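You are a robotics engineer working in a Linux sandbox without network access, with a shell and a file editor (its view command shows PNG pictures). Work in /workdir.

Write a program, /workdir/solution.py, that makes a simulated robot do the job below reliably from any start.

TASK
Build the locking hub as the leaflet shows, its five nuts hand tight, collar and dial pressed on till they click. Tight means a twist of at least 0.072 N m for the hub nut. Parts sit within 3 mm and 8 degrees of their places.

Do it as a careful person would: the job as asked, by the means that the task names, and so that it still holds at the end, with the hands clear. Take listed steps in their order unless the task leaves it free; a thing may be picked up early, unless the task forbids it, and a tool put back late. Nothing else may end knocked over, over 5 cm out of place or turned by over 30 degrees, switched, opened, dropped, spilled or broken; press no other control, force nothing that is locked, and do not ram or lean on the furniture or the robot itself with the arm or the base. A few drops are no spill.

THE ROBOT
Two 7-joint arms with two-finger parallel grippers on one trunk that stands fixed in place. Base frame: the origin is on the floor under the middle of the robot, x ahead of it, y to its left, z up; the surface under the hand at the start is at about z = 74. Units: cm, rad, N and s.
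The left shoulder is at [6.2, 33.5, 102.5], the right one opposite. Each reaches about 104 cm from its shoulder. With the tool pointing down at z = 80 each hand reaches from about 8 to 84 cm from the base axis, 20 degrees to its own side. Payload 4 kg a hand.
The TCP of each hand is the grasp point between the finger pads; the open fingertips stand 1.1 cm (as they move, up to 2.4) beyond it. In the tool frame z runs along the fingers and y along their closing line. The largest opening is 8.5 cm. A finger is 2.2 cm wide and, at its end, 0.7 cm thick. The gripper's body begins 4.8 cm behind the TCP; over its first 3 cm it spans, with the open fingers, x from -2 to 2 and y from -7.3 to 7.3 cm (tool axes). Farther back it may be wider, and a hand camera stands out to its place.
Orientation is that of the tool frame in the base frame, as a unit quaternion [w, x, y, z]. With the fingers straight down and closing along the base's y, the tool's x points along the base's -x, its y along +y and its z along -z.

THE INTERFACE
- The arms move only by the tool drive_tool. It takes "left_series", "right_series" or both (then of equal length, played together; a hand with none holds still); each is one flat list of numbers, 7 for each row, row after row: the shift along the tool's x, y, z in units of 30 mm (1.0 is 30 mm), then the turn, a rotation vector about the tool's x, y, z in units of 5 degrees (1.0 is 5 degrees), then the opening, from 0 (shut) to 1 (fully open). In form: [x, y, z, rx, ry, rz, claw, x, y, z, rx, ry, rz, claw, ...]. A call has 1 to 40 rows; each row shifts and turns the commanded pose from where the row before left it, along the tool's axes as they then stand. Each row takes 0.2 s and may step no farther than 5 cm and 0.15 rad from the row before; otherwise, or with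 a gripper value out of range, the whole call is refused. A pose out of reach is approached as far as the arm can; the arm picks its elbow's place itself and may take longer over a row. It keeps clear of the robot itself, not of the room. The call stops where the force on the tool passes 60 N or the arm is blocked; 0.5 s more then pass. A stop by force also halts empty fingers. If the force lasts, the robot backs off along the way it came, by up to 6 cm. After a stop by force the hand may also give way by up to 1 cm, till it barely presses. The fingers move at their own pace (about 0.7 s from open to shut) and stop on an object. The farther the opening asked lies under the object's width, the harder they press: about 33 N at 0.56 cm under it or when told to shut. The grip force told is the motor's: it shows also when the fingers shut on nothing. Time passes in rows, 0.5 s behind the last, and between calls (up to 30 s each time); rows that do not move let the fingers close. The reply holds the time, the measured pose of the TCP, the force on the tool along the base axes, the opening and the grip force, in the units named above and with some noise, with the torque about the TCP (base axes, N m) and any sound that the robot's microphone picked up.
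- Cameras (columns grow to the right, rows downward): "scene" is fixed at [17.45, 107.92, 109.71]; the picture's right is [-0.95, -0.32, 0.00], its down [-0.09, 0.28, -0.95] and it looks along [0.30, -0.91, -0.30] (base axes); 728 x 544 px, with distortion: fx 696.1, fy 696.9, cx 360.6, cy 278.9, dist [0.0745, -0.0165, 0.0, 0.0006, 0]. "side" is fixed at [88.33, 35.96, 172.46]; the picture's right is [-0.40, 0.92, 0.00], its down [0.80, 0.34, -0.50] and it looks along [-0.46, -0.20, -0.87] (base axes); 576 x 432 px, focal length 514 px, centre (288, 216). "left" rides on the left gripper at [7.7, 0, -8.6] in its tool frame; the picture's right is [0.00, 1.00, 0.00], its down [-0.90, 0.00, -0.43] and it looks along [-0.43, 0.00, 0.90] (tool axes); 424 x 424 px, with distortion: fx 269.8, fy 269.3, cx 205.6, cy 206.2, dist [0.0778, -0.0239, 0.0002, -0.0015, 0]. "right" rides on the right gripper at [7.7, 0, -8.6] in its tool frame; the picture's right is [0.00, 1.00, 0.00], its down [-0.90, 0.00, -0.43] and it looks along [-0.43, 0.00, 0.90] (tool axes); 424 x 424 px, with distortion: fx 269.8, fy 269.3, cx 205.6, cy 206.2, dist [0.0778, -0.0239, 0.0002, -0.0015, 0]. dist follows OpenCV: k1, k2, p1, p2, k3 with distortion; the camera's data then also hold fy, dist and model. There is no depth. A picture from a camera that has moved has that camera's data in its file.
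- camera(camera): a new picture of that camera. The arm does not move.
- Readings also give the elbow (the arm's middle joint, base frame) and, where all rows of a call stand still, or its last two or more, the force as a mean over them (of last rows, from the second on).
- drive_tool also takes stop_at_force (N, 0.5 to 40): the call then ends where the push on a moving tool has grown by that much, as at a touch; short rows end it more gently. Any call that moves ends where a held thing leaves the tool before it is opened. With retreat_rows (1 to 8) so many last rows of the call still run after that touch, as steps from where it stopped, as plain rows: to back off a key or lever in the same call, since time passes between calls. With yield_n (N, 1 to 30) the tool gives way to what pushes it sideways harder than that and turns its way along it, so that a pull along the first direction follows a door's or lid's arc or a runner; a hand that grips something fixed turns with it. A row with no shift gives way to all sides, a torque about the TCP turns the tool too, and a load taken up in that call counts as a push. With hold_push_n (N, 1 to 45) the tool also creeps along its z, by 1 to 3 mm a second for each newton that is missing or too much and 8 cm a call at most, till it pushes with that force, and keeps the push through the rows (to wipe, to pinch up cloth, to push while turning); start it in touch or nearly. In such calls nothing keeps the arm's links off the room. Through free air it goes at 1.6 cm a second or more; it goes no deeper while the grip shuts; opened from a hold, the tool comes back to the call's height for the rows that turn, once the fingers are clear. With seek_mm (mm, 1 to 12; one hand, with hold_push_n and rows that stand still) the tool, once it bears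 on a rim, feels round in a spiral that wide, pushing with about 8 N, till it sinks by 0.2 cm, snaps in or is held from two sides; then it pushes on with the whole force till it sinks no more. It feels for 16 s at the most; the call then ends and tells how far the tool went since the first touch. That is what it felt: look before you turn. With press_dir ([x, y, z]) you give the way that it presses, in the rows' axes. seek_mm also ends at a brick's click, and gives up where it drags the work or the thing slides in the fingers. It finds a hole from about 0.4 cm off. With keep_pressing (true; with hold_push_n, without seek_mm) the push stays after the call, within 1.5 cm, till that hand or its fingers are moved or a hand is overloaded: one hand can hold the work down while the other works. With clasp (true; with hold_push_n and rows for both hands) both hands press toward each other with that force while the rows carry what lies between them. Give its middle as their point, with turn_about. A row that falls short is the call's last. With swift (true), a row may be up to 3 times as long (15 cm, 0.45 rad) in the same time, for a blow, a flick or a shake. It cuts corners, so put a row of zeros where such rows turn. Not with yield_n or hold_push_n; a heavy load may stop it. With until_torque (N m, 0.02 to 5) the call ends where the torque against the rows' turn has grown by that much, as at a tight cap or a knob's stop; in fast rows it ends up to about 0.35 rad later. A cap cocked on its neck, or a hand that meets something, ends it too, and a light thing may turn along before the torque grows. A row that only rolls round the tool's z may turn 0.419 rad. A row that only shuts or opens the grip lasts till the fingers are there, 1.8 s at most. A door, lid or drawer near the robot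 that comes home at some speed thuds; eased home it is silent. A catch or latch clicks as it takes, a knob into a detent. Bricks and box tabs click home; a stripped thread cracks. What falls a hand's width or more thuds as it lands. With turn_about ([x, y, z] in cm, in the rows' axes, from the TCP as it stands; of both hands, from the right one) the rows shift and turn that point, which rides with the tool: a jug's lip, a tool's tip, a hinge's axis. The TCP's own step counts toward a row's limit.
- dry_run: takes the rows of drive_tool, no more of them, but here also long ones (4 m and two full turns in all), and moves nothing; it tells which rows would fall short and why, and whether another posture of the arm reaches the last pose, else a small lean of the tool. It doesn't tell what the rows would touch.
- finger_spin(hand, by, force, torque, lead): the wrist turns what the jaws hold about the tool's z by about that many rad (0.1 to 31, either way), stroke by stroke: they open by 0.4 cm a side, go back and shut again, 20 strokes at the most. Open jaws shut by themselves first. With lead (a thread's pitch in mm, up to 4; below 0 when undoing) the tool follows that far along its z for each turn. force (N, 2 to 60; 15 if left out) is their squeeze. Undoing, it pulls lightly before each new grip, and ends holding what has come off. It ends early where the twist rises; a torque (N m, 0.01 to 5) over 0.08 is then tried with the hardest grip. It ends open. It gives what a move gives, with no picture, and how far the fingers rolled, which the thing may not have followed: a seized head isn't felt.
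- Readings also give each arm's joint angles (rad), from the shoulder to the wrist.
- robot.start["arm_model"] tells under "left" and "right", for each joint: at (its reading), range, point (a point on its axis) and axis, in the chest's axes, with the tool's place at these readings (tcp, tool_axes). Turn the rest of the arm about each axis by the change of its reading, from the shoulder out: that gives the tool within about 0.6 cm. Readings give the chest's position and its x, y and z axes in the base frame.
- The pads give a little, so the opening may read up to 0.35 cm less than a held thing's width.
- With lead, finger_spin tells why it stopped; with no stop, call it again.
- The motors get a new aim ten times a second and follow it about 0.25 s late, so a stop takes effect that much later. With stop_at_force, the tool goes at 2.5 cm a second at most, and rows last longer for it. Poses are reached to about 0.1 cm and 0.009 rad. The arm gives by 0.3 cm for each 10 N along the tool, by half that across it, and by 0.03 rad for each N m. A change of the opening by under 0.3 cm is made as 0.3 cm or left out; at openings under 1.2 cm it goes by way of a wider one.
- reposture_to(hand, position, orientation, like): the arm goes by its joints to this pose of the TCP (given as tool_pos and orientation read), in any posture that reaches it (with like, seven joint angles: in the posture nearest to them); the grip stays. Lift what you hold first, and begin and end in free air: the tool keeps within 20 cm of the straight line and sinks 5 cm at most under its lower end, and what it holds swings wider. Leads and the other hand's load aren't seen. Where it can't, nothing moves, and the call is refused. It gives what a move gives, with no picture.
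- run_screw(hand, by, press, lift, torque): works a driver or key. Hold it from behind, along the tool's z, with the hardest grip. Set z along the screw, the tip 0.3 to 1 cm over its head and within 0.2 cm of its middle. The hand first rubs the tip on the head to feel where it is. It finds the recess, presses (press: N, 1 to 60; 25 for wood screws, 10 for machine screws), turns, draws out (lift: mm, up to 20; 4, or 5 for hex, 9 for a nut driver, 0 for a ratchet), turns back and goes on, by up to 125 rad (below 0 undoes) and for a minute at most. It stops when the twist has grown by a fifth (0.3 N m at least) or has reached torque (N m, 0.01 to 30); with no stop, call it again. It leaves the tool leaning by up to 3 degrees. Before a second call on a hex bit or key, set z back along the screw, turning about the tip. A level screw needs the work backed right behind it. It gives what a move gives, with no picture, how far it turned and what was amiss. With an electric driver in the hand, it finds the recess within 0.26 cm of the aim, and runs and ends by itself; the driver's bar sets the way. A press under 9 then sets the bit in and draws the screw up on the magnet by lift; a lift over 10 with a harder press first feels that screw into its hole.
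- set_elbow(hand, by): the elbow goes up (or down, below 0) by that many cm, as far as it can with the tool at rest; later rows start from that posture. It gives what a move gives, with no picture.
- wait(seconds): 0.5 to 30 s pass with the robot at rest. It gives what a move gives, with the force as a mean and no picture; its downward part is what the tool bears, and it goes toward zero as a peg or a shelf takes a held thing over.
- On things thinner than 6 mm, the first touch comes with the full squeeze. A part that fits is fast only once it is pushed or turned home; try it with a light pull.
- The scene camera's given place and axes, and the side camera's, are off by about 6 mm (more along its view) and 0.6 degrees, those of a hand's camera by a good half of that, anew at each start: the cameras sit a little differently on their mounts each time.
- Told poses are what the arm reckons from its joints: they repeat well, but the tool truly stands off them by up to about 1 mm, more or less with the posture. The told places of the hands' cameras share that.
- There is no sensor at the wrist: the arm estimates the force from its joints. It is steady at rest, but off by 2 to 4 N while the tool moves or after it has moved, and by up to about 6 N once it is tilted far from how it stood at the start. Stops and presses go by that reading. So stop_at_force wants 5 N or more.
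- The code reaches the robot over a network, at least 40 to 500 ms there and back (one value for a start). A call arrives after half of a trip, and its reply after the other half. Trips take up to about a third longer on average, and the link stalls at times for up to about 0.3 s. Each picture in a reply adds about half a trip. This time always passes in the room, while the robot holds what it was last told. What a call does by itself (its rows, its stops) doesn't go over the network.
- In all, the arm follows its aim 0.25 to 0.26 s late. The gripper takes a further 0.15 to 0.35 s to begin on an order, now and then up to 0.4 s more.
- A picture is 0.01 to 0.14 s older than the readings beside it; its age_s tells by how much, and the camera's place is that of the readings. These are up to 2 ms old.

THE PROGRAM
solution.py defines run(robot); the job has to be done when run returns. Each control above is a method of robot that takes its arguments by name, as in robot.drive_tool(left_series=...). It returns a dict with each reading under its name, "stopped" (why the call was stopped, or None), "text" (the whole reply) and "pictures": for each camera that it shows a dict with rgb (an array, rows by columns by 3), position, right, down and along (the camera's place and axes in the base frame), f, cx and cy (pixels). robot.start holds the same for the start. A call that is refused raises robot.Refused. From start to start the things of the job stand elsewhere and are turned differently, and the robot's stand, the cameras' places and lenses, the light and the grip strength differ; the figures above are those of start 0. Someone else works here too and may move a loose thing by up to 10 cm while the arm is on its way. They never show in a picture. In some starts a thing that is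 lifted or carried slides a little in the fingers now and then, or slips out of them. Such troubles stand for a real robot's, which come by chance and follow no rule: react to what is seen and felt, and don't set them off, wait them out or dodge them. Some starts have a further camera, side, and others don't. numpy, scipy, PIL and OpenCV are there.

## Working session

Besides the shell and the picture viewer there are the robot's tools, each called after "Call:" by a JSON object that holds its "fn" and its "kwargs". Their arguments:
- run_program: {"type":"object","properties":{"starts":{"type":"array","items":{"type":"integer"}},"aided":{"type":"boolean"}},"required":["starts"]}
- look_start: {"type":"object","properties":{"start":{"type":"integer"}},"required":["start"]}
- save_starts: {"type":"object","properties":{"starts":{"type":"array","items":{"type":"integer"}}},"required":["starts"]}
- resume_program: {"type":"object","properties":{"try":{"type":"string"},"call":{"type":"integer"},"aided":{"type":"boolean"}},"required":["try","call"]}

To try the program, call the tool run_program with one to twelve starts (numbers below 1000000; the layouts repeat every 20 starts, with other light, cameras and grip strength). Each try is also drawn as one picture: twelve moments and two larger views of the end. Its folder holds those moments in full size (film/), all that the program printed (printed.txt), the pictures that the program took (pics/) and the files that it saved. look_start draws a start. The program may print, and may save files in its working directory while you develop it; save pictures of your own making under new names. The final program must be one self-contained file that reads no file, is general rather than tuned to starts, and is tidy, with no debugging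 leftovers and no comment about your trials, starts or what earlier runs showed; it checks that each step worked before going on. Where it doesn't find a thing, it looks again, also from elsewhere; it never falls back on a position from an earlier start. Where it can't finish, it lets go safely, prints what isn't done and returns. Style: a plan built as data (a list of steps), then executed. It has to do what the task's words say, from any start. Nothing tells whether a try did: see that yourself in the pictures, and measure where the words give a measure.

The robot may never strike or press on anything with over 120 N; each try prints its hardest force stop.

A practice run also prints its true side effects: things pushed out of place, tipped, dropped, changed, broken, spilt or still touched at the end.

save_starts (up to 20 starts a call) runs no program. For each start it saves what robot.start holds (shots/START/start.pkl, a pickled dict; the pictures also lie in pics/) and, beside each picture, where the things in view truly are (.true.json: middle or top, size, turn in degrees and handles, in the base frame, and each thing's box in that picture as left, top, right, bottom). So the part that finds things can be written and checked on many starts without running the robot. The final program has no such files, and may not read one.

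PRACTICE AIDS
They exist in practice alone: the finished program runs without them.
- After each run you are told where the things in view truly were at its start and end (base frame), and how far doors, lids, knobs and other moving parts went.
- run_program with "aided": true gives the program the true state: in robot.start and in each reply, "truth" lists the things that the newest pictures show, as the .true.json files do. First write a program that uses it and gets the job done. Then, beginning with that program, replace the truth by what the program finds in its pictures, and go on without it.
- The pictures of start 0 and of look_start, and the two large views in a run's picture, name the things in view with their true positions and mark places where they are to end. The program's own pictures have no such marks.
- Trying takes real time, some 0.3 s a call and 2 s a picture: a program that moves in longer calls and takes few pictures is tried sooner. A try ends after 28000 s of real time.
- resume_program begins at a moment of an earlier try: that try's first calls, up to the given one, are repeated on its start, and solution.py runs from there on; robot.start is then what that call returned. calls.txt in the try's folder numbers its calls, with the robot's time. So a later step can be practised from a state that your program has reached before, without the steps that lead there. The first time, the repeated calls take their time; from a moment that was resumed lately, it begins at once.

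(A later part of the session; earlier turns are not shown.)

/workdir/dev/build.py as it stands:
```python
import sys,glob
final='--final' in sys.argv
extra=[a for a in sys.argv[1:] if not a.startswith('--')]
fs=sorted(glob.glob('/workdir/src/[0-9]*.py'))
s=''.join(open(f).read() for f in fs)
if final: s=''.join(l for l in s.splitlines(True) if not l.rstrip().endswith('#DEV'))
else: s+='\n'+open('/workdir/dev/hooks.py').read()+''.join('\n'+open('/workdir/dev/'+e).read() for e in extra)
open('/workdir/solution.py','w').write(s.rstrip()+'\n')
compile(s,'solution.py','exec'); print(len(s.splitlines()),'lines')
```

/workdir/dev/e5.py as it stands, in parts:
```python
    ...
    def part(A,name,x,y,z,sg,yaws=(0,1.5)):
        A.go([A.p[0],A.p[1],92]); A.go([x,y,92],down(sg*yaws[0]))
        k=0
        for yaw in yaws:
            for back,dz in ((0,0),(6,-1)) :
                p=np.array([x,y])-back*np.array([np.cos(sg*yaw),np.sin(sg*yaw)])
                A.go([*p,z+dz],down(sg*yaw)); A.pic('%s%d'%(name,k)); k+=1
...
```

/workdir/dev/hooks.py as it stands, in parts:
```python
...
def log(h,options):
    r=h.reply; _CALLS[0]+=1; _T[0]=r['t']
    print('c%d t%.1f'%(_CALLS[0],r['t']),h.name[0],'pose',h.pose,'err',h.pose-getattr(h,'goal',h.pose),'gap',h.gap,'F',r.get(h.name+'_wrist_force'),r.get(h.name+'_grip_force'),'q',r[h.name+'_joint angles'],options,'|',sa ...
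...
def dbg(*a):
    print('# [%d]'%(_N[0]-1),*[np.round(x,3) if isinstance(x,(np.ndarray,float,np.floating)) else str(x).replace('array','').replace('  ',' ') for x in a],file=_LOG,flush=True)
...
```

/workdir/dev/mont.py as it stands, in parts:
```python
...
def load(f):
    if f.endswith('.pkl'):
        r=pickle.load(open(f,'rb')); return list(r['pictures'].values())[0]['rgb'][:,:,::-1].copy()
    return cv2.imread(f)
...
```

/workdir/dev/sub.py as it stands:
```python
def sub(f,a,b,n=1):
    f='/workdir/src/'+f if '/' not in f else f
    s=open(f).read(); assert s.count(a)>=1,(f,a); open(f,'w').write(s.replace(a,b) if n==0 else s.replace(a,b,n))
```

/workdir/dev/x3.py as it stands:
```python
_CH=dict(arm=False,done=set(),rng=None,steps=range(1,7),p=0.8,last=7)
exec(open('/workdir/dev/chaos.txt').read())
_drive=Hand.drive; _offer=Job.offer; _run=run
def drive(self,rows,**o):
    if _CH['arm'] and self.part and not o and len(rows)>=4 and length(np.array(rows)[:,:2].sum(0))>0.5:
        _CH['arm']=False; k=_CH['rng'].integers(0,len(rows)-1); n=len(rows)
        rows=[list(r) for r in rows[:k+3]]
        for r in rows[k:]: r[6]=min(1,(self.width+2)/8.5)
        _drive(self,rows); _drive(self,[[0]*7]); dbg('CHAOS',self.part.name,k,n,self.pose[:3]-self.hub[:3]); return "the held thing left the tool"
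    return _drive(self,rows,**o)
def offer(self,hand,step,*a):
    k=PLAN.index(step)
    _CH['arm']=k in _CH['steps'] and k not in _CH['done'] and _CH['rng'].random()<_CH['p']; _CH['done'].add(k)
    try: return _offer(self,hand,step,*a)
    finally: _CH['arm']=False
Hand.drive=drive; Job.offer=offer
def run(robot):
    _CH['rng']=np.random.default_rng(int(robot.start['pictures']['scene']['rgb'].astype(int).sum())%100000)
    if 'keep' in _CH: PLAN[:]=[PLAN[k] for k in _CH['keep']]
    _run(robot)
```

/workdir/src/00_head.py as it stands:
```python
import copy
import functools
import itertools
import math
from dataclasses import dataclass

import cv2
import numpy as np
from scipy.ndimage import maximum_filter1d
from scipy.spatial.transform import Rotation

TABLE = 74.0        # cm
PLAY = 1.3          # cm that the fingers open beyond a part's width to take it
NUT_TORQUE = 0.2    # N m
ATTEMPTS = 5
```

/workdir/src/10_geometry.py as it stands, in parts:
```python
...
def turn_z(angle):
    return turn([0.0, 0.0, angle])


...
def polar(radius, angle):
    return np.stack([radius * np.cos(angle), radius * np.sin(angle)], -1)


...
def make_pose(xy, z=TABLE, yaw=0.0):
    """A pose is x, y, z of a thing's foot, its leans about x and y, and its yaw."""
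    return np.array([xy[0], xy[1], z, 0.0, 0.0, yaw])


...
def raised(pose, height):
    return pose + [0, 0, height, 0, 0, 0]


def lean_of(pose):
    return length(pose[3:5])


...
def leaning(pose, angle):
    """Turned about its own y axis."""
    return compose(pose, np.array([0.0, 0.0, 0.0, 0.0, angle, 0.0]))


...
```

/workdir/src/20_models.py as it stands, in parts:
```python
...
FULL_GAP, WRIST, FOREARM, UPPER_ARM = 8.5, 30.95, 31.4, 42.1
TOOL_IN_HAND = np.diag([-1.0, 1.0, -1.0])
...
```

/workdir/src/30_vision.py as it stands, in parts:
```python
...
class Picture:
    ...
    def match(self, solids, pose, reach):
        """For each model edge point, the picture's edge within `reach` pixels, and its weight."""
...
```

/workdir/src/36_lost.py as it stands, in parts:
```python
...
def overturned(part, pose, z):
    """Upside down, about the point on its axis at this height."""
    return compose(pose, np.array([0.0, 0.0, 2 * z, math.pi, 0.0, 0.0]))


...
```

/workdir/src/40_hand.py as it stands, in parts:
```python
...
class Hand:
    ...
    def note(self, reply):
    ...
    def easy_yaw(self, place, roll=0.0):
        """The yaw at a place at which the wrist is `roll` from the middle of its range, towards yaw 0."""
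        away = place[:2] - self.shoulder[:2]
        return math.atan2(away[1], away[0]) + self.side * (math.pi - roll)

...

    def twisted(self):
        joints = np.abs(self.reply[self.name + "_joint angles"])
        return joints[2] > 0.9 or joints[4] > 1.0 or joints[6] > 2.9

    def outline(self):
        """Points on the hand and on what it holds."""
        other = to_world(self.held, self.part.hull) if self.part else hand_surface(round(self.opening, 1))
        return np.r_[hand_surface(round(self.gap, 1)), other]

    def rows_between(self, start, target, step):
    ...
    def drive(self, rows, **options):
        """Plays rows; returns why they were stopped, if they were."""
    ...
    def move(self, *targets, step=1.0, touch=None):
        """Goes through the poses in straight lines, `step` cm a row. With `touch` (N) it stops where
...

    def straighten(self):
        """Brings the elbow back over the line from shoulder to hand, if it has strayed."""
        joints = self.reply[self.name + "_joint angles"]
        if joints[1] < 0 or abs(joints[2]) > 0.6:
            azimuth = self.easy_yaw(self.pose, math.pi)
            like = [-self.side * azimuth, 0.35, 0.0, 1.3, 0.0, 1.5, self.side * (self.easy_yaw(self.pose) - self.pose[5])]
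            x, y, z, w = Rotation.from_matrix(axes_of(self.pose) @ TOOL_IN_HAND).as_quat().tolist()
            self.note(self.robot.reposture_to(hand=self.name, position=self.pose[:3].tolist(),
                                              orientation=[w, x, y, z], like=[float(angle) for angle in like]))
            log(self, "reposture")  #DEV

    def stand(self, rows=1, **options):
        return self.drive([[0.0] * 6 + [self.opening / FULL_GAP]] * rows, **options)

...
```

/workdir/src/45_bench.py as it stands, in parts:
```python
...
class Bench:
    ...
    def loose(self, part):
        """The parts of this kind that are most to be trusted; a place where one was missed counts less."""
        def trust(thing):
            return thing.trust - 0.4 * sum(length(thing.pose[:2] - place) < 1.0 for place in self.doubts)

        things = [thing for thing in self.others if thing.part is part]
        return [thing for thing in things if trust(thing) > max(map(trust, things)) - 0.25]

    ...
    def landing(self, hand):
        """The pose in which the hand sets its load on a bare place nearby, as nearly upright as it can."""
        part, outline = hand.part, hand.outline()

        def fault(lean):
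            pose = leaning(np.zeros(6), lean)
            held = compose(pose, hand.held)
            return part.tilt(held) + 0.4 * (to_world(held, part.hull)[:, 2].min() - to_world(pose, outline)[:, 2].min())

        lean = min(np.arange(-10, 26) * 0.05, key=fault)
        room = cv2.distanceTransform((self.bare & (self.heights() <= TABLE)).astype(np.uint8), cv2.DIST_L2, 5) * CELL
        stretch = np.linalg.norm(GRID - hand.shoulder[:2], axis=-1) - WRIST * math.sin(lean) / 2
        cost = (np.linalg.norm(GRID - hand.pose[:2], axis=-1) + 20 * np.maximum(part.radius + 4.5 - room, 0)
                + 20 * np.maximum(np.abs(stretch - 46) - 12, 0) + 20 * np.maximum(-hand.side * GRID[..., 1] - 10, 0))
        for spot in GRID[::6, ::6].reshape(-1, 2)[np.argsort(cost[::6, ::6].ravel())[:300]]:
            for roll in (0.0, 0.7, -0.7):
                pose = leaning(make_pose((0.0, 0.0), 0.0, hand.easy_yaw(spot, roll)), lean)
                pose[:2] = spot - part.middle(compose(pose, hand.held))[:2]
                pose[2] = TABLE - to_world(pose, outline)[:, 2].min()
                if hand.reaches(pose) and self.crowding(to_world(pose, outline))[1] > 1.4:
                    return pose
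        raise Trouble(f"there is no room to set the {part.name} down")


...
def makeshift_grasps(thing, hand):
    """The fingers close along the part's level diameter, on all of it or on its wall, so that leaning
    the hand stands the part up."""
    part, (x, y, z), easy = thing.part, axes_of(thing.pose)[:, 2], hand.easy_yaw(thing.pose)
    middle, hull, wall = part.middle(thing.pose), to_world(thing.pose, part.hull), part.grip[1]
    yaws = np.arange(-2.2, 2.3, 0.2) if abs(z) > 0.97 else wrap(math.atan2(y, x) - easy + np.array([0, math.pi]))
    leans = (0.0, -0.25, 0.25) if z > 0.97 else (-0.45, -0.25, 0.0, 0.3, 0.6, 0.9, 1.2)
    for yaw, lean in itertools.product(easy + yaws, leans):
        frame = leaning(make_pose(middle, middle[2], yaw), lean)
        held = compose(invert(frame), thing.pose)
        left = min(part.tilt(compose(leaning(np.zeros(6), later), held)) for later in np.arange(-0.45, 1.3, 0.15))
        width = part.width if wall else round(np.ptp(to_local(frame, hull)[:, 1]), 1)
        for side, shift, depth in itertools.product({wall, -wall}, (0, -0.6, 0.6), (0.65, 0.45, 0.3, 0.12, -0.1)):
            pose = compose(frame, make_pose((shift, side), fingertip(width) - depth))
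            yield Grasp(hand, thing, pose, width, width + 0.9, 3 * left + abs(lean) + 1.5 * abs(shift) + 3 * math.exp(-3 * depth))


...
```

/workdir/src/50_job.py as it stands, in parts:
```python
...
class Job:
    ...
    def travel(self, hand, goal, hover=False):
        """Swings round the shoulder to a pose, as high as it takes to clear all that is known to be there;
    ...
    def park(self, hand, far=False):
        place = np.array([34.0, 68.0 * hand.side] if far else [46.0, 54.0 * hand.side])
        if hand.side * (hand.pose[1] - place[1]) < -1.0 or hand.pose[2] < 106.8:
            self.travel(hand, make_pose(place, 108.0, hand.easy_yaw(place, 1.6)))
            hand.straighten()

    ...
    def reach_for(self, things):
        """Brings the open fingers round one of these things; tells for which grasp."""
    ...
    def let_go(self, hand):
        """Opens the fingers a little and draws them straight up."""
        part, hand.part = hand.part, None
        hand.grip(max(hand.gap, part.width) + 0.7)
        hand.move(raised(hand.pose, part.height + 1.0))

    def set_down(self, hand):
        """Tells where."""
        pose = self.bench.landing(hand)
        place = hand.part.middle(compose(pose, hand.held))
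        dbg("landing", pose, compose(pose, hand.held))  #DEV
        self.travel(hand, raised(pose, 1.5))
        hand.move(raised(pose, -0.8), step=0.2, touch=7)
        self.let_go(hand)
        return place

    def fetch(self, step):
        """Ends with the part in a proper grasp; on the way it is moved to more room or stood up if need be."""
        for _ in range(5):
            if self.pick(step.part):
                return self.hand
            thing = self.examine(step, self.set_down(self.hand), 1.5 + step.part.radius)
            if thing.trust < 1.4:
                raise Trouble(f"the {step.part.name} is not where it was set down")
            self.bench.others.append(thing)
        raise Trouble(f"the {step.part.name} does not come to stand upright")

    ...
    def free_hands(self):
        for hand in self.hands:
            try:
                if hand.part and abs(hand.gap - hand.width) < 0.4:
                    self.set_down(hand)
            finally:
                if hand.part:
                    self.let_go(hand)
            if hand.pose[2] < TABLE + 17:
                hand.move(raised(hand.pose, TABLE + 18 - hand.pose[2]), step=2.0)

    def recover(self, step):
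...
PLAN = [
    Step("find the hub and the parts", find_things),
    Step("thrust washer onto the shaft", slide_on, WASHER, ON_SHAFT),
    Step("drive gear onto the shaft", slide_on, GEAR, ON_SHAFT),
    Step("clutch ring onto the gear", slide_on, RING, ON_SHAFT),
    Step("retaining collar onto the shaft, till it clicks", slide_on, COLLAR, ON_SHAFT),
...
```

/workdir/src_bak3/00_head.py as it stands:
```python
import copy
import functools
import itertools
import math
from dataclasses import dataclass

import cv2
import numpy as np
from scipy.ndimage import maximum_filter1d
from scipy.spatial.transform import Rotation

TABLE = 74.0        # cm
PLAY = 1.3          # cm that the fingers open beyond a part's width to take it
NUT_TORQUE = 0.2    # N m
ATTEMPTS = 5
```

```bash
cd /workdir && python - <<'E'
import re,glob,numpy as np
for f in sorted(glob.glob('/workdir/runs/019*/motion.txt')):
    n=0; last=None
    for l in open(f):
        if l.startswith('##'): step=l.strip()[:60]
        m=re.match(r'c(\d+) t\S+ ([lr]) pose \[(.*?)\] err \[(.*?)\].* q \[(.*?)\] (.*)',l)
        if m:
            q=eval('['+m[5]+']')
            if abs(q[6])>2.8 or q[3]<0.3:
                if last!=(step,m[2]): print(f[14:25],step[8:],m[1],m[2],np.round(list(map(float,m[3].split())),1),np.round(list(map(float,m[4].split())),2),q,m[6][:40])
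                last=(step,m[2])
E
```

```text
019_start84 0 t 0.0 find the hub and the parts 29 r [ 57.3  11.4 100.    0.   -0.   -0. ] [-0.45  0.05  0.05  0.   -0.    0.  ] [0.705, 1.171, -0.672, 0.035, 0.661, 1.939, 2.393] {} | 
019_start84 184 t 338.5 spacer onto stud 1 196 r [61.8 11.2 89.3 -0.  -0.  -1.3] [-0.08  0.01 -0.12 -0.   -0.   -0.  ] [0.653, 1.292, -0.435, 0.108, 0.431, 1.752, 1.189] {} | 
019_start84 207 t 378.2 spacer onto stud 2 218 r [58.6 15.3 89.5  0.  -0.  -1.3] [-0.13 -0.11  0.01  0.   -0.   -0.  ] [0.737, 1.323, -0.335, 0.019, 0.328, 1.796, 1.147] {} | 
019_start84 295 t 505.5 nut onto stud 1, hand tight 307 r [61.8 11.2 89.8 -0.  -0.   0. ] [ 0.   -0.   -0.06 -0.   -0.   -0.  ] [0.658, 1.302, -0.463, 0.066, 0.457, 1.78, 2.463] {} | 
019_start84 321 t 703.4 nut onto stud 3, hand tight 342 r [53.9 13.7 87.6  0.  -0.  -5.4] [ 0.04 -0.1  -1.86  0.   -0.01 -4.2 ] [0.918, 1.03, 0.461, 0.768, -0.4, 1.396, -2.854] spin | fingers rolled: 16.755 strokes: 6
019_start84 347 t 899.6 nut onto stud 5, hand tight 369 l [58.9  6.9 87.5 -0.  -0.  -0.6] [-0.06 -0.08 -1.7  -0.   -0.01 -1.92] [0.12, 0.922, -0.742, 1.194, 0.614, 1.232, 2.859] spin | fingers rolled: 14.486 strokes: 6
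019_start84 375 t 1109.8 nut onto stud 2, hand tight 412 r [58.6 15.2 89.9  0.  -0.   0. ] [-0.17 -0.17 -0.1   0.   -0.   -0.  ] [0.738, 1.319, -0.52, 0.019, 0.515, 1.801, 2.41] {} | 
019_start84 427 t 1371.3 nut onto stud 4, hand tight 450 l [54.   8.5 87.5 -0.  -0.  -0.8] [ 0.02  0.16 -1.77 -0.02  0.   -2.1 ] [-0.016, 0.901, -0.949, 1.41, 0.744, 1.199, 2.937] spin | fingers rolled: 14.661 strokes: 6
019_start85 360 t 624.4 nut onto stud 1, hand tight 381 r [51.8  6.1 87.2  0.   0.  -5.7] [ 0.02  0.   -1.95  0.    0.01 -4.54] [0.984, 0.897, 0.623, 1.14, -0.508, 1.26, -2.978] spin | fingers rolled: 17.104 strokes: 6
019_start85 386 t 822.7 nut onto stud 3, hand tight 407 r [43.8  8.7 87.3  0.  -0.  -5.6] [ 0.07 -0.09 -1.97  0.01 -0.01 -4.37] [1.164, 0.801, 0.63, 1.349, -0.489, 1.136, -2.943] spin | fingers rolled: 16.93 strokes: 6
019_start85 412 t 1015.1 nut onto stud 5, hand tight 433 r [48.8  1.9 87.2  0.   0.  -5.8] [ 0.04  0.08 -2.03  0.01 -0.   -4.55] [1.038, 0.792, 0.667, 1.386, -0.511, 1.134, -2.913] spin | fingers rolled: 17.104 strokes: 6
019_start85 438 t 1210.1 nut onto stud 2, hand tight 460 l [48.8 10.2 87.4  0.  -0.  -0.9] [ 0.07  0.01 -1.84  0.01 -0.   -0.88] [-0.063, 0.819, -0.976, 1.604, 0.742, 1.127, 2.915] spin | fingers rolled: 16.581 strokes: 6
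019_start85 465 t 1412.0 nut onto stud 4, hand tight 486 l [43.9  3.4 87.5 -0.  -0.  -1.2] [ 0.1   0.05 -1.84 -0.01 -0.01 -1.22] [0.063, 0.859, -1.08, 1.628, 0.824, 1.162, 3.007] spin | fingers rolled: 16.93 strokes: 6
019_start86 296 t 454.6 nut onto stud 1, hand tight 317 r [51.9  1.  87.4  0.   0.  -5.8] [ 0.02 -0.04 -1.8   0.   -0.   -4.55] [0.983, 0.836, 0.688, 1.3, -0.534, 1.189, -2.909] spin | fingers rolled: 17.104 strokes: 6
019_start86 322 t 640.6 nut onto stud 3, hand tight 343 r [43.9  3.6 87.5 -0.  -0.  -5.8] [-0.01 -0.03 -1.7  -0.01 -0.01 -4.54] [1.169, 0.742, 0.696, 1.494, -0.503, 1.084, -3.002] spin | fingers rolled: 17.104 strokes: 6
019_start86 348 t 827.9 nut onto stud 5, hand tight 370 l [48.9 -3.2 87.5 -0.  -0.  -0.8] [ 0.02 -0.01 -1.79 -0.01  0.   -0.88] [0.272, 0.906, -0.862, 1.321, 0.684, 1.204, 2.801] spin | fingers rolled: 16.581 strokes: 6
019_start86 375 t 1027.6 nut onto stud 2, hand tight 396 l [48.8  5.2 87.4 -0.  -0.  -0.9] [-0.08  0.03 -1.8  -0.01 -0.01 -0.88] [0.052, 0.855, -0.967, 1.522, 0.752, 1.157, 2.843] spin | fingers rolled: 16.581 strokes: 6
019_start86 401 t 1220.1 nut onto stud 4, hand tight 446 l [43.9 -1.6 87.6 -0.  -0.  -1.2] [ 0.01 -0.02 -1.75 -0.   -0.01 -1.22] [0.199, 0.89, -1.03, 1.506, 0.803, 1.201, 2.955] spin | fingers rolled: 13.788 strokes: 5
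019_start87 297 t 440.4 nut onto stud 1, hand tight 318 r [56.9  1.  87.4 -0.   0.  -5.8] [ 0.01  0.01 -1.77  0.01  0.   -4.55] [0.857, 0.913, 0.613, 1.096, -0.497, 1.272, -2.908] spin | fingers rolled: 17.104 strokes: 6
019_start87 323 t 626.5 nut onto stud 3, hand tight 344 r [48.9  3.6 87.3 -0.  -0.  -5.7] [ 0.02 -0.08 -1.94 -0.01 -0.01 -4.53] [1.056, 0.812, 0.663, 1.344, -0.503, 1.143, -2.932] spin | fingers rolled: 17.104 strokes: 6
019_start87 349 t 817.6 nut onto stud 5, hand tight 370 r [53.9 -3.2 87.5  0.   0.  -5.9] [ 0.05  0.04 -1.79  0.02 -0.   -4.71] [0.899, 0.812, 0.67, 1.337, -0.527, 1.164, -2.937] spin | fingers rolled: 17.279 strokes: 6
019_start87 412 t 1080.0 nut onto stud 2, hand tight 457 r [53.9  5.2 87.4  0.  -0.  -5.6] [-0.03  0.02 -1.84  0.01 -0.01 -4.37] [0.913, 0.892, 0.543, 1.115, -0.447, 1.234, -2.847] spin | fingers rolled: 16.93 strokes: 6
019_start87 462 t 1334.1 nut onto stud 4, hand tight 483 r [48.9 -1.6 87.4  0.   0.  -5.9] [-0.02 -0.16 -1.86  0.01  0.   -4.72] [1.033, 0.764, 0.723, 1.468, -0.538, 1.114, -3.002] spin | fingers rolled: 17.279 strokes: 6
019_start88 373 t 681.1 nut onto stud 1, hand tight 394 r [51.8 11.  87.5  0.  -0.  -5.4] [-0.03 -0.1  -1.82  0.01 -0.02 -4.19] [0.958, 0.934, 0.473, 0.993, -0.389, 1.278, -2.822] spin | fingers rolled: 16.755 strokes: 6
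019_start88 399 t 874.6 nut onto stud 3, hand tight 420 r [44.  13.6 87.4  0.   0.  -5.4] [ 0.09 -0.04 -1.72  0.01  0.   -4.19] [1.136, 0.871, 0.545, 1.155, -0.44, 1.223, -2.866] spin | fingers rolled: 16.755 strokes: 6
019_start88 425 t 1066.7 nut onto stud 5, hand tight 446 r [48.9  6.8 87.4  0.  -0.  -5.6] [ 0.02  0.06 -1.86  0.01 -0.01 -4.37] [1.044, 0.838, 0.599, 1.253, -0.475, 1.175, -2.878] spin | fingers rolled: 16.93 strokes: 6
019_start88 451 t 1259.0 nut onto stud 2, hand tight 473 l [48.8 15.2 87.4 -0.   0.  -0.9] [ 0.    0.08 -1.77  0.    0.01 -2.27] [-0.211, 0.81, -1.033, 1.679, 0.761, 1.11, 3.037] spin | fingers rolled: 14.835 strokes: 6
019_start88 479 t 1468.5 nut onto stud 4, hand tight 500 l [43.9  8.4 87.5  0.  -0.  -1.2] [ 0.01  0.02 -1.74  0.   -0.01 -2.45] [-0.065, 0.822, -1.105, 1.724, 0.822, 1.127, 2.991] spin | fingers rolled: 15.01 strokes: 6
019_start89 396 t 757.5 nut onto stud 1, hand tight 417 r [46.8  1.  87.5  0.  -0.  -5.9] [-0.03 -0.05 -1.78 -0.01 -0.01 -4.72] [1.15, 0.782, 0.813, 1.484, -0.599, 1.122, -3.005] spin | fingers rolled: 17.279 strokes: 6
019_start89 422 t 951.9 nut onto stud 3, hand tight 443 r [39.   3.6 87.5  0.  -0.  -5.9] [ 0.05 -0.08 -1.79  0.   -0.   -4.72] [1.381, 0.744, 0.915, 1.628, -0.646, 1.091, -3.06] spin | fingers rolled: 17.279 strokes: 6
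019_start89 448 t 1145.9 nut onto stud 5, hand tight 469 r [43.8 -3.2 87.5  0.  -0.  -6.1] [ 0.01 -0.03 -1.69  0.   -0.01 -4.9 ] [1.25, 0.737, 0.963, 1.677, -0.67, 1.079, -3.061] spin | fingers rolled: 17.453 strokes: 6
019_start89 474 t 1338.5 nut onto stud 2, hand tight 495 r [43.9  5.2 87.4  0.  -0.  -5.8] [ 0.09 -0.13 -1.76  0.01 -0.01 -4.54] [1.169, 0.764, 0.695, 1.45, -0.527, 1.108, -2.997] spin | fingers rolled: 17.104 strokes: 6
019_start89 500 t 1534.5 nut onto stud 4, hand tight 521 r [39.  -1.6 87.5 -0.  -0.  -6.1] [ 0.05 -0.13 -1.81 -0.   -0.01 -4.88] [1.41, 0.724, 1.044, 1.766, -0.705, 1.068, -3.063] spin | fingers rolled: 17.453 strokes: 6
```

```bash
cd /workdir && ls shots | head -50 | tr '\n' ' '; python - <<'E'
import json,glob,numpy as np
for k in range(20):
    fs=glob.glob(f'/workdir/shots/{k}/**/*scene*.true.json',recursive=True) or glob.glob(f'/workdir/shots/{k+20}/**/*scene*.true.json',recursive=True)
    if not fs: continue
    T=json.load(open(fs[0])); T=T if isinstance(T,list) else T.get('things',T)
    if k==0: print([t['name'] for t in T])
    print(k,[(t['name'][-6:],np.round(t['centre'][:2]).astype(int).tolist()) for t in T if any(w in t['name'] for w in ('spindle','stand','rack','fixture','base','body','cover'))])
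E
```

```text
0 1 10 11 12 13 14 15 16 17 18 19 2 3 4 5 6 7 8 9 ['thrust washer', 'drive gear', 'clutch ring', 'hub body', 'hub cover', 'stud spacer', 'stud spacer', 'stud spacer', 'stud spacer', 'stud spacer', 'retaining collar', 'hub nut', 'hub nut', 'hub nut', 'hub nut', 'hub nut']
0 [('b body', [56, 36]), (' cover', [40, 53])]
1 [('b body', [56, 26]), (' cover', [43, 50])]
2 [('b body', [28, 18]), (' cover', [47, 45])]
3 [('b body', [53, 11]), (' cover', [51, 31])]
4 [('b body', [60, 30]), (' cover', [65, 50])]
5 [('b body', [48, 24]), (' cover', [54, 44])]
6 [('b body', [51, 17]), (' cover', [58, 33])]
7 [('b body', [58, 42]), (' cover', [35, 14])]
8 [('b body', [51, 27]), (' cover', [53, 51])]
9 [('b body', [44, 33]), (' cover', [29, 20])]
10 [('b body', [43, 26]), (' cover', [52, 42])]
11 [('b body', [45, 21]), (' cover', [48, 43])]
12 [('b body', [64, 14]), (' cover', [51, 36])]
13 [('b body', [60, 23]), (' cover', [63, 45])]
14 [('b body', [45, 25]), (' cover', [60, 56])]
15 [('b body', [40, 30]), (' cover', [44, 53])]
16 [('b body', [60, 26]), (' cover', [42, 44])]
17 [('b body', [52, 26]), (' cover', [63, 46])]
18 [('b body', [59, 33]), (' cover', [43, 49])]
19 [('b body', [49, 15]), (' cover', [46, 32])]
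```

```bash
cd /workdir && grep -h "\] hub left" runs/01[5-9]*/motion.txt runs/02*/motion.txt | awk '{print $5,$6,$7}' | tr -d '[' | awk '{printf "(%d,%d) ", $1+0.5,$2+0.5}' ; echo; python - <<'E'
import json,glob,numpy as np
out=[]
for k in range(20):
    for f in glob.glob(f'/workdir/shots/{k}/**/*.true.json',recursive=True):
        T=json.load(open(f)); T=T if isinstance(T,list) else T.get('things',T)
        for t in T:
            if t['name'] not in ('thrust washer', 'drive gear', 'clutch ring', 'hub body', 'hub cover', 'stud spacer','retaining collar', 'hub nut'): out.append((k,t['name'],tuple(np.round(t.get('centre',t.get('top'))[:2]).astype(int).tolist())))
print(sorted(set(out))[:80])
E
```

```text
(43,11) (57,11) (47,6) (48,1) (53,1) (48,11) (43,1) (42,11) (42,1) (53,1) (52,6) (48,11) (47,6) (52,11) (47,6) (52,11) (42,1) (48,11) (47,11) (43,11) (48,-3) (58,11) (47,6) (47,1) (52,1) (47,11) (42,1) (42,11) (43,1) (53,1) (52,6) (47,11) (48,6) 
[]
```

```bash
cd /workdir/dev && python - <<'E'
from sub import sub
f='40_hand.py'
s=open('/workdir/src/'+f).read()
a=s.index('    def twisted(self):'); b=s.index('    def outline(self):')
s=s[:a]+s[b:]
a=s.index('    def straighten(self):'); b=s.index('    def stand(self')
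s=s[:a]+'''    def rise(self, z):
        """Goes straight up to this height, or as far as the arm can."""
        if self.pose[2] < z - 1.0:
            self.drive(list(self.rows_between(self.pose, raised(self.pose, z - self.pose[2]), 2.0)))

    def straighten(self):
        """If the elbow or the wrist has strayed, the arm goes high up and takes its usual posture again."""
        joints = self.reply[self.name + "_joint angles"]
        if joints[1] < 0 or abs(joints[2]) > 0.6 or abs(joints[4]) > 1.0 or joints[5] < 0.1 or lean_of(self.pose) > 0.6:
            self.rise(HIGH)
            azimuth = self.easy_yaw(self.pose, math.pi)
            place = self.shoulder[:2] + polar(45.0, azimuth)
            x, y, z, w = Rotation.from_matrix(turn_z(self.easy_yaw(place, 1.6)) @ TOOL_IN_HAND).as_quat().tolist()
            with contextlib.suppress(self.robot.Refused):
                self.note(self.robot.reposture_to(hand=self.name, position=[*place.tolist(), HIGH], orientation=[w, x, y, z],
                                                  like=[-self.side * azimuth, 0.35, 0.0, 1.3, 0.0, 1.5, 1.6]))
            log(self, "reposture")  #DEV

'''+s[b:]
open('/workdir/src/'+f,'w').write(s)
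sub('00_head.py','import copy','import contextlib\nimport copy')
sub('00_head.py','PLAY =','HIGH = 108.0        # cm, above everything on the table\nPLAY =')
f='50_job.py'
sub(f,'''hand.pose[2] < 106.8:
            self.travel(hand, make_pose(place, 108.0,''','''hand.pose[2] < HIGH - 1.2:
            self.travel(hand, make_pose(place, HIGH,''')
sub(f,'''        self.let_go(hand)
        return place
''','''        self.let_go(hand)
        if lean_of(pose) > 0.6:
            hand.straighten()
        return place
''')
sub(f,'''            if hand.pose[2] < TABLE + 17:
                hand.move(raised(hand.pose, TABLE + 18 - hand.pose[2]), step=2.0)
''','''            hand.rise(TABLE + 18)
            hand.straighten()
''')
sub(f,'self.set_down(self.hand), 1.5 + step.part.radius)','self.set_down(self.hand), 2.0 + 1.1 * step.part.radius)')
f='45_bench.py'
sub(f,'lean = min(np.arange(-10, 26) * 0.05, key=fault)','lean = min(np.arange(-14, 33) * 0.05, key=fault)')
sub(f,'''            for roll in (0.0, 0.7, -0.7):
                pose = leaning(make_pose((0.0, 0.0), 0.0, hand.easy_yaw(spot, roll)), lean)
''','''            for yaw in sorted((hand.easy_yaw(spot, roll) for roll in (0.0, 0.8, -0.8, 1.4, -1.4)), key=lambda yaw: abs(yaw - hand.pose[5])):
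                pose = leaning(make_pose((0.0, 0.0), 0.0, yaw), lean)
''')
sub(f,'''(-0.45, -0.25, 0.0, 0.3, 0.6, 0.9, 1.2)''','''(-0.7, -0.58, -0.45, -0.25, 0.0, 0.3, 0.6, 0.9, 1.2)''')
sub(f,'''np.arange(-0.45, 1.3, 0.15))''','''np.arange(-0.45, 1.4, 0.15))''')
E
sed -n '/def landing/,/raise Trouble/p' ../src/45_bench.py
```

```text
    def landing(self, hand):
        """The pose in which the hand sets its load on a bare place nearby, as nearly upright as it can."""
        part, outline = hand.part, hand.outline()

        def fault(lean):
            pose = leaning(np.zeros(6), lean)
            held = compose(pose, hand.held)
            return part.tilt(held) + 0.4 * (to_world(held, part.hull)[:, 2].min() - to_world(pose, outline)[:, 2].min())

        lean = min(np.arange(-14, 33) * 0.05, key=fault)
        room = cv2.distanceTransform((self.bare & (self.heights() <= TABLE)).astype(np.uint8), cv2.DIST_L2, 5) * CELL
        stretch = np.linalg.norm(GRID - hand.shoulder[:2], axis=-1) - WRIST * math.sin(lean) / 2
        cost = (np.linalg.norm(GRID - hand.pose[:2], axis=-1) + 20 * np.maximum(part.radius + 4.5 - room, 0)
                + 20 * np.maximum(np.abs(stretch - 46) - 12, 0) + 20 * np.maximum(-hand.side * GRID[..., 1] - 10, 0))
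        for spot in GRID[::6, ::6].reshape(-1, 2)[np.argsort(cost[::6, ::6].ravel())[:300]]:
            for yaw in sorted((hand.easy_yaw(spot, roll) for roll in (0.0, 0.8, -0.8, 1.4, -1.4)), key=lambda yaw: abs(yaw - hand.pose[5])):
                pose = leaning(make_pose((0.0, 0.0), 0.0, yaw), lean)
                pose[:2] = spot - part.middle(compose(pose, hand.held))[:2]
                pose[2] = TABLE - to_world(pose, outline)[:, 2].min()
                if hand.reaches(pose) and self.crowding(to_world(pose, outline))[1] > 1.4:
                    return pose
        raise Trouble(f"there is no room to set the {part.name} down")
```

```bash
cd /workdir/dev && python - <<'E'
from sub import sub
sub('45_bench.py',' - WRIST * math.sin(lean) / 2','')
E
cat >> x3.py <<'E'
_fetch=Job.fetch
def fetch(self,step):
    k=PLAN.index(step)
    if k in _CH.get('flip',()) and ('f',k) not in _CH['done']:
        _CH['done'].add(('f',k)); _CH['done'].add(k); th=self.reach_for(self.bench.loose(step.part)).thing; self.free_hands()
        th.pose=overturned(step.part,th.pose,step.part.height/2); th.trust=1.9; dbg('CHAOS flip',step.part.name)
    return _fetch(self,step)
Job.fetch=fetch
E
echo "_CH.update(steps=range(7,18),p=0.5,flip=(2,6,12))" > chaos.txt; cd .. && python dev/build.py x3.py
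```

```text
1664 lines
```

Call:
{"fn": "run_program", "kwargs": {"starts": [96,97,98,99,100,101], "aided": true}}

```text
start 96: the program ran to its end; ended at 1019 s after 461 calls; force stops 0; side effects: lh cover on the floor; lh cover was dropped, not set down; picture: runs/021_start96/film.png
truly, at the start (base frame, cm): thrust washer middle [66.0, -13.2, 77.2], turned -73.0 degrees; drive gear middle [39.3, 5.8, 75.2], turned -86.0 degrees; clutch ring middle [45.3, 29.8, 74.7], turned 35.0 degrees; hub body middle [60.5, 26.0, 75.7], turned 11.0 degrees; hub cover middle [42.0, 44.1, 74.6], turned -16.0 degrees; stud spacer middle [57.5, -6.0, 77.2], turned -73.0 degrees; stud spacer middle [59.0, -10.8, 77.2], turned -73.0 degrees; stud spacer middle [60.5, -15.6, 77.2], turned -73.0 degrees; stud spacer middle [63.1, -3.0, 77.2], turned -73.0 degrees; stud spacer middle [64.4, -7.2, 77.2], turned -73.0 degrees; retaining collar middle [40.7, 15.3, 74.4], turned 150.0 degrees; hub nut middle [41.1, -33.3, 74.6], turned 53.0 degrees; hub nut middle [40.8, -21.3, 74.6], turned 21.0 degrees; hub nut middle [50.7, -3.4, 74.6], turned 77.0 degrees; hub nut middle [36.9, 27.3, 74.6], turned -134.0 degrees; hub nut middle [32.0, 21.1, 74.6], turned 179.0 degrees
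truly, at the end (base frame, cm): thrust washer middle [52.5, 11.0, 79.4], turned -42.0 degrees; drive gear middle [52.5, 11.0, 80.8], turned -51.0 degrees; clutch ring middle [52.5, 11.0, 81.3], turned 27.0 degrees; hub body middle [52.5, 11.0, 80.9], turned -19.0 degrees; hub cover middle [86.9, 28.0, 0.6], turned -143.0 degrees; stud spacer middle [57.5, -6.0, 77.2], turned -73.0 degrees; stud spacer middle [59.0, -10.8, 77.2], turned -73.0 degrees; stud spacer middle [60.5, -15.6, 77.2], turned -73.0 degrees; stud spacer middle [63.1, -3.0, 77.2], turned -73.0 degrees; stud spacer middle [64.4, -7.2, 77.2], turned -73.0 degrees; retaining collar middle [52.5, 11.0, 82.4], turned 27.0 degrees; hub nut middle [41.1, -33.3, 74.6], turned 53.0 degrees; hub nut middle [40.8, -21.3, 74.6], turned 21.0 degrees; hub nut middle [50.7, -3.4, 74.6], turned 77.0 degrees; hub nut middle [36.9, 27.3, 74.6], turned -134.0 degrees; hub nut middle [32.0, 21.1, 74.6], turned 179.0 degrees
drive gear onto the shaft: the drive gear has left the fingers
drive gear onto the shaft: the drive gear is not where it was seen
hub cover over the studs: the hub cover is not where it was set down
hub cover over the studs: the hub cover is not where it was set down
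hub cover over the studs: the hub cover is not where it was set down
hub cover over the studs: the hub cover is not where it was set down
hub cover over the studs: it is not in sight
Not done: hub cover over the studs; spacer onto stud 1; spacer onto stud 2; spacer onto stud 3; spacer onto stud 4; spacer onto stud 5; nut onto stud 1, hand tight; nut onto stud 3, hand tight; nut onto stud 5, hand tight; nut onto stud 2, hand tight; nut onto stud 4, hand tight; dial into the cover, till it clicks

start 97: the program ran to its end; ended at 2836 s after 942 calls; force stops 0; side effects: none; picture: runs/021_start97/film.png
truly, at the start (base frame, cm): thrust washer middle [48.5, -16.7, 77.2], turned -91.0 degrees; drive gear middle [43.0, 45.7, 75.2], turned 132.0 degrees; clutch ring middle [33.5, 17.7, 74.7], turned -15.0 degrees; hub body middle [51.7, 25.7, 75.7], turned -13.0 degrees; hub cover middle [63.0, 45.5, 74.6], turned -169.0 degrees; stud spacer middle [42.7, -7.2, 77.2], turned -91.0 degrees; stud spacer middle [42.6, -12.2, 77.2], turned -91.0 degrees; stud spacer middle [42.5, -17.2, 77.2], turned -91.0 degrees; stud spacer middle [49.0, -6.1, 77.2], turned -91.0 degrees; stud spacer middle [48.9, -10.5, 77.2], turned -91.0 degrees; retaining collar middle [31.3, 42.9, 74.4], turned -173.0 degrees; hub nut middle [33.8, 4.5, 74.6], turned -150.0 degrees; hub nut middle [31.6, -16.6, 74.6], turned -132.0 degrees; hub nut middle [28.3, -0.9, 74.6], turned 32.0 degrees; hub nut middle [33.5, -0.4, 74.6], turned 168.0 degrees; hub nut middle [37.8, -23.7, 74.6], turned -162.0 degrees
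truly, at the end (base frame, cm): thrust washer middle [47.5, 6.0, 79.4], turned -41.0 degrees; drive gear middle [47.5, 6.0, 80.8], turned 104.0 degrees; clutch ring middle [47.5, 6.0, 81.3], turned 11.0 degrees; hub body middle [47.5, 6.0, 80.9], turned -18.0 degrees; hub cover middle [47.5, 6.0, 83.2], turned -90.0 degrees; stud spacer middle [48.9, 10.2, 84.0], turned -113.0 degrees; stud spacer middle [51.9, 6.0, 84.0], turned 33.0 degrees; stud spacer middle [48.8, 1.8, 84.0], turned -118.0 degrees; stud spacer middle [44.0, 3.4, 84.0], turned -1.0 degrees; stud spacer middle [43.9, 8.6, 84.0], turned -35.0 degrees; retaining collar middle [47.5, 6.0, 82.4], turned 145.0 degrees; hub nut middle [43.9, 3.4, 84.9], turned 136.0 degrees; hub nut middle [43.9, 8.6, 84.9], turned -176.0 degrees; hub nut middle [48.9, 1.8, 84.9], turned 5.0 degrees; hub nut middle [48.9, 10.2, 84.9], turned 125.0 degrees; hub nut middle [51.9, 6.0, 84.9], turned -174.0 degrees
hub cover over the studs: the hub cover is not where it was set down
spacer onto stud 1: the stud spacer has left the fingers
spacer onto stud 4: the stud spacer has left the fingers
spacer onto stud 5: the stud spacer has left the fingers
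nut onto stud 1, hand tight: the hub nut is not where it was set down
The hub is built.

start 98: the program ran to its end; ended at 432 s after 181 calls; force stops 0; side effects: none; picture: runs/021_start98/film.png
truly, at the start (base frame, cm): thrust washer middle [66.6, -12.0, 77.2], turned -89.0 degrees; drive gear middle [37.2, 0.1, 75.2], turned 171.0 degrees; clutch ring middle [39.7, 26.6, 74.7], turned -167.0 degrees; hub body middle [58.7, 32.7, 75.7], turned 26.0 degrees; hub cover middle [43.4, 49.3, 74.6], turned 117.0 degrees; stud spacer middle [60.4, -2.7, 77.2], turned -89.0 degrees; stud spacer middle [60.5, -7.7, 77.2], turned -89.0 degrees; stud spacer middle [60.6, -12.7, 77.2], turned -89.0 degrees; stud spacer middle [66.6, -1.4, 77.2], turned -89.0 degrees; stud spacer middle [66.7, -5.8, 77.2], turned -89.0 degrees; retaining collar middle [39.8, 36.4, 74.4], turned 99.0 degrees; hub nut middle [62.1, 10.2, 74.6], turned 179.0 degrees; hub nut middle [56.9, -22.8, 74.6], turned -93.0 degrees; hub nut middle [44.8, -5.6, 74.6], turned 130.0 degrees; hub nut middle [33.0, -7.3, 74.6], turned -25.0 degrees; hub nut middle [34.2, -24.3, 74.6], turned 44.0 degrees
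truly, at the end (base frame, cm): thrust washer middle [52.5, 11.0, 79.4], turned -56.0 degrees; drive gear middle [29.9, 7.6, 75.2], turned -94.0 degrees; clutch ring middle [39.7, 26.6, 74.7], turned -167.0 degrees; hub body middle [58.7, 32.7, 75.7], turned 26.0 degrees; hub cover middle [43.4, 49.3, 74.6], turned 117.0 degrees; stud spacer middle [60.4, -2.7, 77.2], turned -89.0 degrees; stud spacer middle [60.5, -7.7, 77.2], turned -89.0 degrees; stud spacer middle [60.6, -12.7, 77.2], turned -89.0 degrees; stud spacer middle [66.6, -1.4, 77.2], turned -89.0 degrees; stud spacer middle [66.7, -5.8, 77.2], turned -89.0 degrees; retaining collar middle [39.8, 36.4, 74.4], turned 99.0 degrees; hub nut middle [62.1, 10.2, 74.6], turned 179.0 degrees; hub nut middle [56.9, -22.8, 74.6], turned -93.0 degrees; hub nut middle [44.8, -5.6, 74.6], turned 130.0 degrees; hub nut middle [33.0, -7.3, 74.6], turned -25.0 degrees; hub nut middle [34.2, -24.3, 74.6], turned 44.0 degrees
drive gear onto the shaft: the fingers shut to 0.0 cm, which does not fit the drive gear
drive gear onto the shaft: the left hand fell short
drive gear onto the shaft: the left hand fell short
drive gear onto the shaft: the left hand fell short
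drive gear onto the shaft: the left hand fell short
Not done: drive gear onto the shaft; clutch ring onto the gear; retaining collar onto the shaft, till it clicks; hub body over the studs; hub cover over the studs; spacer onto stud 1; spacer onto stud 2; spacer onto stud 3; spacer onto stud 4; spacer onto stud 5; nut onto stud 1, hand tight; nut onto stud 3, hand tight; nut onto stud 5, hand tight; nut onto stud 2, hand tight; nut onto stud 4, hand tight; dial into the cover, till it clicks

start 99: the program ran to its end; ended at 1688 s after 879 calls; force stops 0; side effects: none; picture: runs/021_start99/film.png
truly, at the start (base frame, cm): thrust washer middle [40.9, -28.2, 77.2], turned -126.0 degrees; drive gear middle [35.3, 16.1, 75.2], turned -55.0 degrees; clutch ring middle [31.1, 33.7, 74.7], turned -60.0 degrees; hub body middle [49.4, 15.1, 75.7], turned -13.0 degrees; hub cover middle [46.5, 31.7, 74.6], turned -31.0 degrees; stud spacer middle [41.5, -17.1, 77.2], turned -126.0 degrees; stud spacer middle [38.6, -21.2, 77.2], turned -126.0 degrees; stud spacer middle [35.7, -25.2, 77.2], turned -126.0 degrees; stud spacer middle [47.3, -19.7, 77.2], turned -126.0 degrees; stud spacer middle [44.7, -23.3, 77.2], turned -126.0 degrees; retaining collar middle [30.2, 24.8, 74.4], turned -9.0 degrees; hub nut middle [27.1, -14.4, 74.6], turned -32.0 degrees; hub nut middle [30.4, 6.9, 74.6], turned -89.0 degrees; hub nut middle [55.5, -6.2, 74.6], turned -144.0 degrees; hub nut middle [23.3, -32.6, 74.6], turned -36.0 degrees; hub nut middle [34.7, -44.2, 74.6], turned 107.0 degrees
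truly, at the end (base frame, cm): thrust washer middle [42.5, 1.0, 79.4], turned -120.0 degrees; clutch ring middle [42.5, 1.0, 81.3], turned -79.0 degrees; hub body middle [42.5, 1.0, 80.9], turned -90.0 degrees; hub cover middle [42.5, 1.0, 83.2], turned 54.0 degrees; stud spacer middle [43.8, 5.2, 84.0], turned -107.0 degrees; stud spacer middle [38.9, 3.6, 84.0], turned -141.0 degrees; stud spacer middle [46.9, 1.0, 84.0], turned 85.0 degrees; stud spacer middle [43.8, -3.1, 84.0], turned 28.0 degrees; stud spacer middle [39.0, -1.6, 84.0], turned -129.0 degrees; retaining collar middle [42.5, 1.0, 82.4], turned -6.0 degrees; hub nut middle [29.0, 0.4, 74.7], turned 11.0 degrees; hub nut middle [30.4, 6.9, 74.6], turned -89.0 degrees; hub nut middle [55.5, -6.2, 74.6], turned -144.0 degrees; hub nut middle [23.3, -32.6, 74.6], turned -36.0 degrees; hub nut middle [34.7, -44.2, 74.6], turned 107.0 degrees; hub dial middle [28.1, -43.8, 75.5], turned -124.0 degrees
drive gear onto the shaft: the left hand fell short
drive gear onto the shaft: the left hand fell short
hub cover over the studs: the hub cover is not where it was set down
spacer onto stud 1: the stud spacer has left the fingers
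spacer onto stud 1: the fingers shut to 0.0 cm, which does not fit the stud spacer
spacer onto stud 3: the stud spacer has left the fingers
spacer onto stud 4: the stud spacer has left the fingers
spacer onto stud 4: the fingers shut to 0.0 cm, which does not fit the stud spacer
spacer onto stud 4: the stud spacer has left the fingers
spacer onto stud 4: the fingers shut to 0.0 cm, which does not fit the stud spacer
spacer onto stud 5: the stud spacer has left the fingers
nut onto stud 1, hand tight: the right hand fell short
nut onto stud 1, hand tight: the right hand fell short
nut onto stud 1, hand tight: the left hand fell short
nut onto stud 1, hand tight: the left hand fell short
nut onto stud 1, hand tight: the left hand fell short
clear the hands: the left hand fell short
Not done: nut onto stud 1, hand tight; nut onto stud 3, hand tight; nut onto stud 5, hand tight; nut onto stud 2, hand tight; nut onto stud 4, hand tight; dial into the cover, till it clicks

start 100: the program ran to its end; ended at 1381 s after 607 calls; force stops 0; side effects: none; picture: runs/021_start100/film.png
truly, at the start (base frame, cm): thrust washer middle [55.1, -16.9, 77.2], turned -63.0 degrees; drive gear middle [60.9, 12.1, 75.2], turned -173.0 degrees; clutch ring middle [34.4, 37.8, 74.7], turned 159.0 degrees; hub body middle [55.7, 35.8, 75.7], turned 162.0 degrees; hub cover middle [39.7, 52.8, 74.6], turned 25.0 degrees; stud spacer middle [45.6, -11.2, 77.2], turned -63.0 degrees; stud spacer middle [47.8, -15.6, 77.2], turned -63.0 degrees; stud spacer middle [50.1, -20.1, 77.2], turned -63.0 degrees; stud spacer middle [50.6, -7.3, 77.2], turned -63.0 degrees; stud spacer middle [52.5, -11.2, 77.2], turned -63.0 degrees; retaining collar middle [40.3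, 23.1, 74.4], turned -145.0 degrees; hub nut middle [38.3, -2.9, 74.6], turned 174.0 degrees; hub nut middle [26.9, -15.3, 74.6], turned 177.0 degrees; hub nut middle [62.5, -8.1, 74.6], turned 95.0 degrees; hub nut middle [38.0, 16.8, 74.6], turned -98.0 degrees; hub nut middle [51.8, -29.3, 74.6], turned 157.0 degrees
truly, at the end (base frame, cm): thrust washer middle [47.5, 11.0, 79.4], turned -57.0 degrees; drive gear middle [47.5, 11.0, 80.8], turned 68.0 degrees; clutch ring middle [47.6, 11.0, 81.3], turned 140.0 degrees; hub body middle [47.5, 11.1, 80.9], turned 126.0 degrees; hub cover middle [47.4, 11.1, 83.2], turned -18.0 degrees; stud spacer middle [48.8, 11.0, 83.1], turned -94.0 degrees; stud spacer middle [51.9, 11.1, 84.0], turned -36.0 degrees; stud spacer middle [50.0, -20.1, 77.2], turned -63.0 degrees; stud spacer middle [50.5, -7.3, 77.2], turned -63.0 degrees; stud spacer middle [52.5, -11.2, 77.2], turned -63.0 degrees; retaining collar middle [47.5, 11.0, 82.4], turned -123.0 degrees; hub nut middle [38.3, -2.9, 74.6], turned 174.0 degrees; hub nut middle [26.9, -15.3, 74.6], turned 177.0 degrees; hub nut middle [62.5, -8.1, 74.6], turned 95.0 degrees; hub nut middle [38.0, 16.8, 74.6], turned -98.0 degrees; hub nut middle [51.8, -29.3, 74.6], turned 157.0 degrees
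retaining collar onto the shaft, till it clicks: the retaining collar has left the fingers
retaining collar onto the shaft, till it clicks: the retaining collar is not where it was seen
hub cover over the studs: the hub cover has left the fingers
spacer onto stud 2: the stud spacer has left the fingers
spacer onto stud 2: no hand can get at it
spacer onto stud 2: no hand can get at it
spacer onto stud 2: no hand can get at it
spacer onto stud 2: no hand can get at it
Not done: spacer onto stud 2; spacer onto stud 3; spacer onto stud 4; spacer onto stud 5; nut onto stud 1, hand tight; nut onto stud 3, hand tight; nut onto stud 5, hand tight; nut onto stud 2, hand tight; nut onto stud 4, hand tight; dial into the cover, till it clicks

start 101: the program ran to its end; ended at 2005 s after 832 calls; force stops 0; side effects: none; picture: runs/021_start101/film.png
truly, at the start (base frame, cm): thrust washer middle [57.8, -17.0, 77.2], turned -94.0 degrees; drive gear middle [27.5, 23.0, 75.2], turned -72.0 degrees; clutch ring middle [38.8, 28.3, 74.7], turned 21.0 degrees; hub body middle [55.9, 25.9, 75.7], turned 109.0 degrees; hub cover middle [42.8, 50.3, 74.6], turned 135.0 degrees; stud spacer middle [52.5, -7.2, 77.2], turned -94.0 degrees; stud spacer middle [52.1, -12.2, 77.2], turned -94.0 degrees; stud spacer middle [51.8, -17.2, 77.2], turned -94.0 degrees; stud spacer middle [58.7, -6.5, 77.2], turned -94.0 degrees; stud spacer middle [58.4, -10.8, 77.2], turned -94.0 degrees; retaining collar middle [33.5, 38.3, 74.4], turned 12.0 degrees; hub nut middle [57.6, 5.3, 74.6], turned -32.0 degrees; hub nut middle [49.1, 1.3, 74.6], turned -38.0 degrees; hub nut middle [37.6, -6.0, 74.6], turned 163.0 degrees; hub nut middle [30.4, 5.7, 74.6],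 turned 41.0 degrees; hub nut middle [44.3, -2.6, 74.6], turned 28.0 degrees
truly, at the end (base frame, cm): thrust washer middle [47.5, 11.0, 79.4], turned -25.0 degrees; drive gear middle [47.5, 11.0, 80.8], turned -30.0 degrees; clutch ring middle [47.5, 11.0, 81.3], turned 13.0 degrees; hub body middle [47.6, 11.0, 80.9], turned 54.0 degrees; hub cover middle [47.5, 11.0, 83.2], turned -163.0 degrees; stud spacer middle [51.9, 11.0, 84.0], turned -53.0 degrees; stud spacer middle [48.8, 6.9, 84.0], turned -73.0 degrees; stud spacer middle [44.0, 13.6, 84.0], turned -179.0 degrees; stud spacer middle [48.8, 15.3, 84.0], turned -136.0 degrees; stud spacer middle [43.9, 8.4, 84.0], turned -71.0 degrees; retaining collar middle [47.5, 11.0, 82.4], turned -19.0 degrees; hub nut middle [57.6, 5.3, 74.6], turned -32.0 degrees; hub nut middle [49.1, 1.3, 74.6], turned -38.0 degrees; hub nut middle [30.6, -6.9, 74.7], turned -79.0 degrees; hub nut middle [36.9, 5.2, 74.6], turned 165.0 degrees; hub nut middle [44.3, -2.6, 74.6], turned 28.0 degrees
hub cover over the studs: the hub cover is not where it was set down
spacer onto stud 2: the stud spacer has left the fingers
spacer onto stud 3: the stud spacer has left the fingers
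nut onto stud 1, hand tight: the hub nut is not where it was set down
nut onto stud 1, hand tight: the hub nut is not where it was seen
nut onto stud 1, hand tight: the hub nut has left the fingers
nut onto stud 1, hand tight: the right hand fell short
nut onto stud 1, hand tight: the right hand fell short
Not done: nut onto stud 1, hand tight; nut onto stud 3, hand tight; nut onto stud 5, hand tight; nut onto stud 2, hand tight; nut onto stud 4, hand tight; dial into the cover, till it clicks
```

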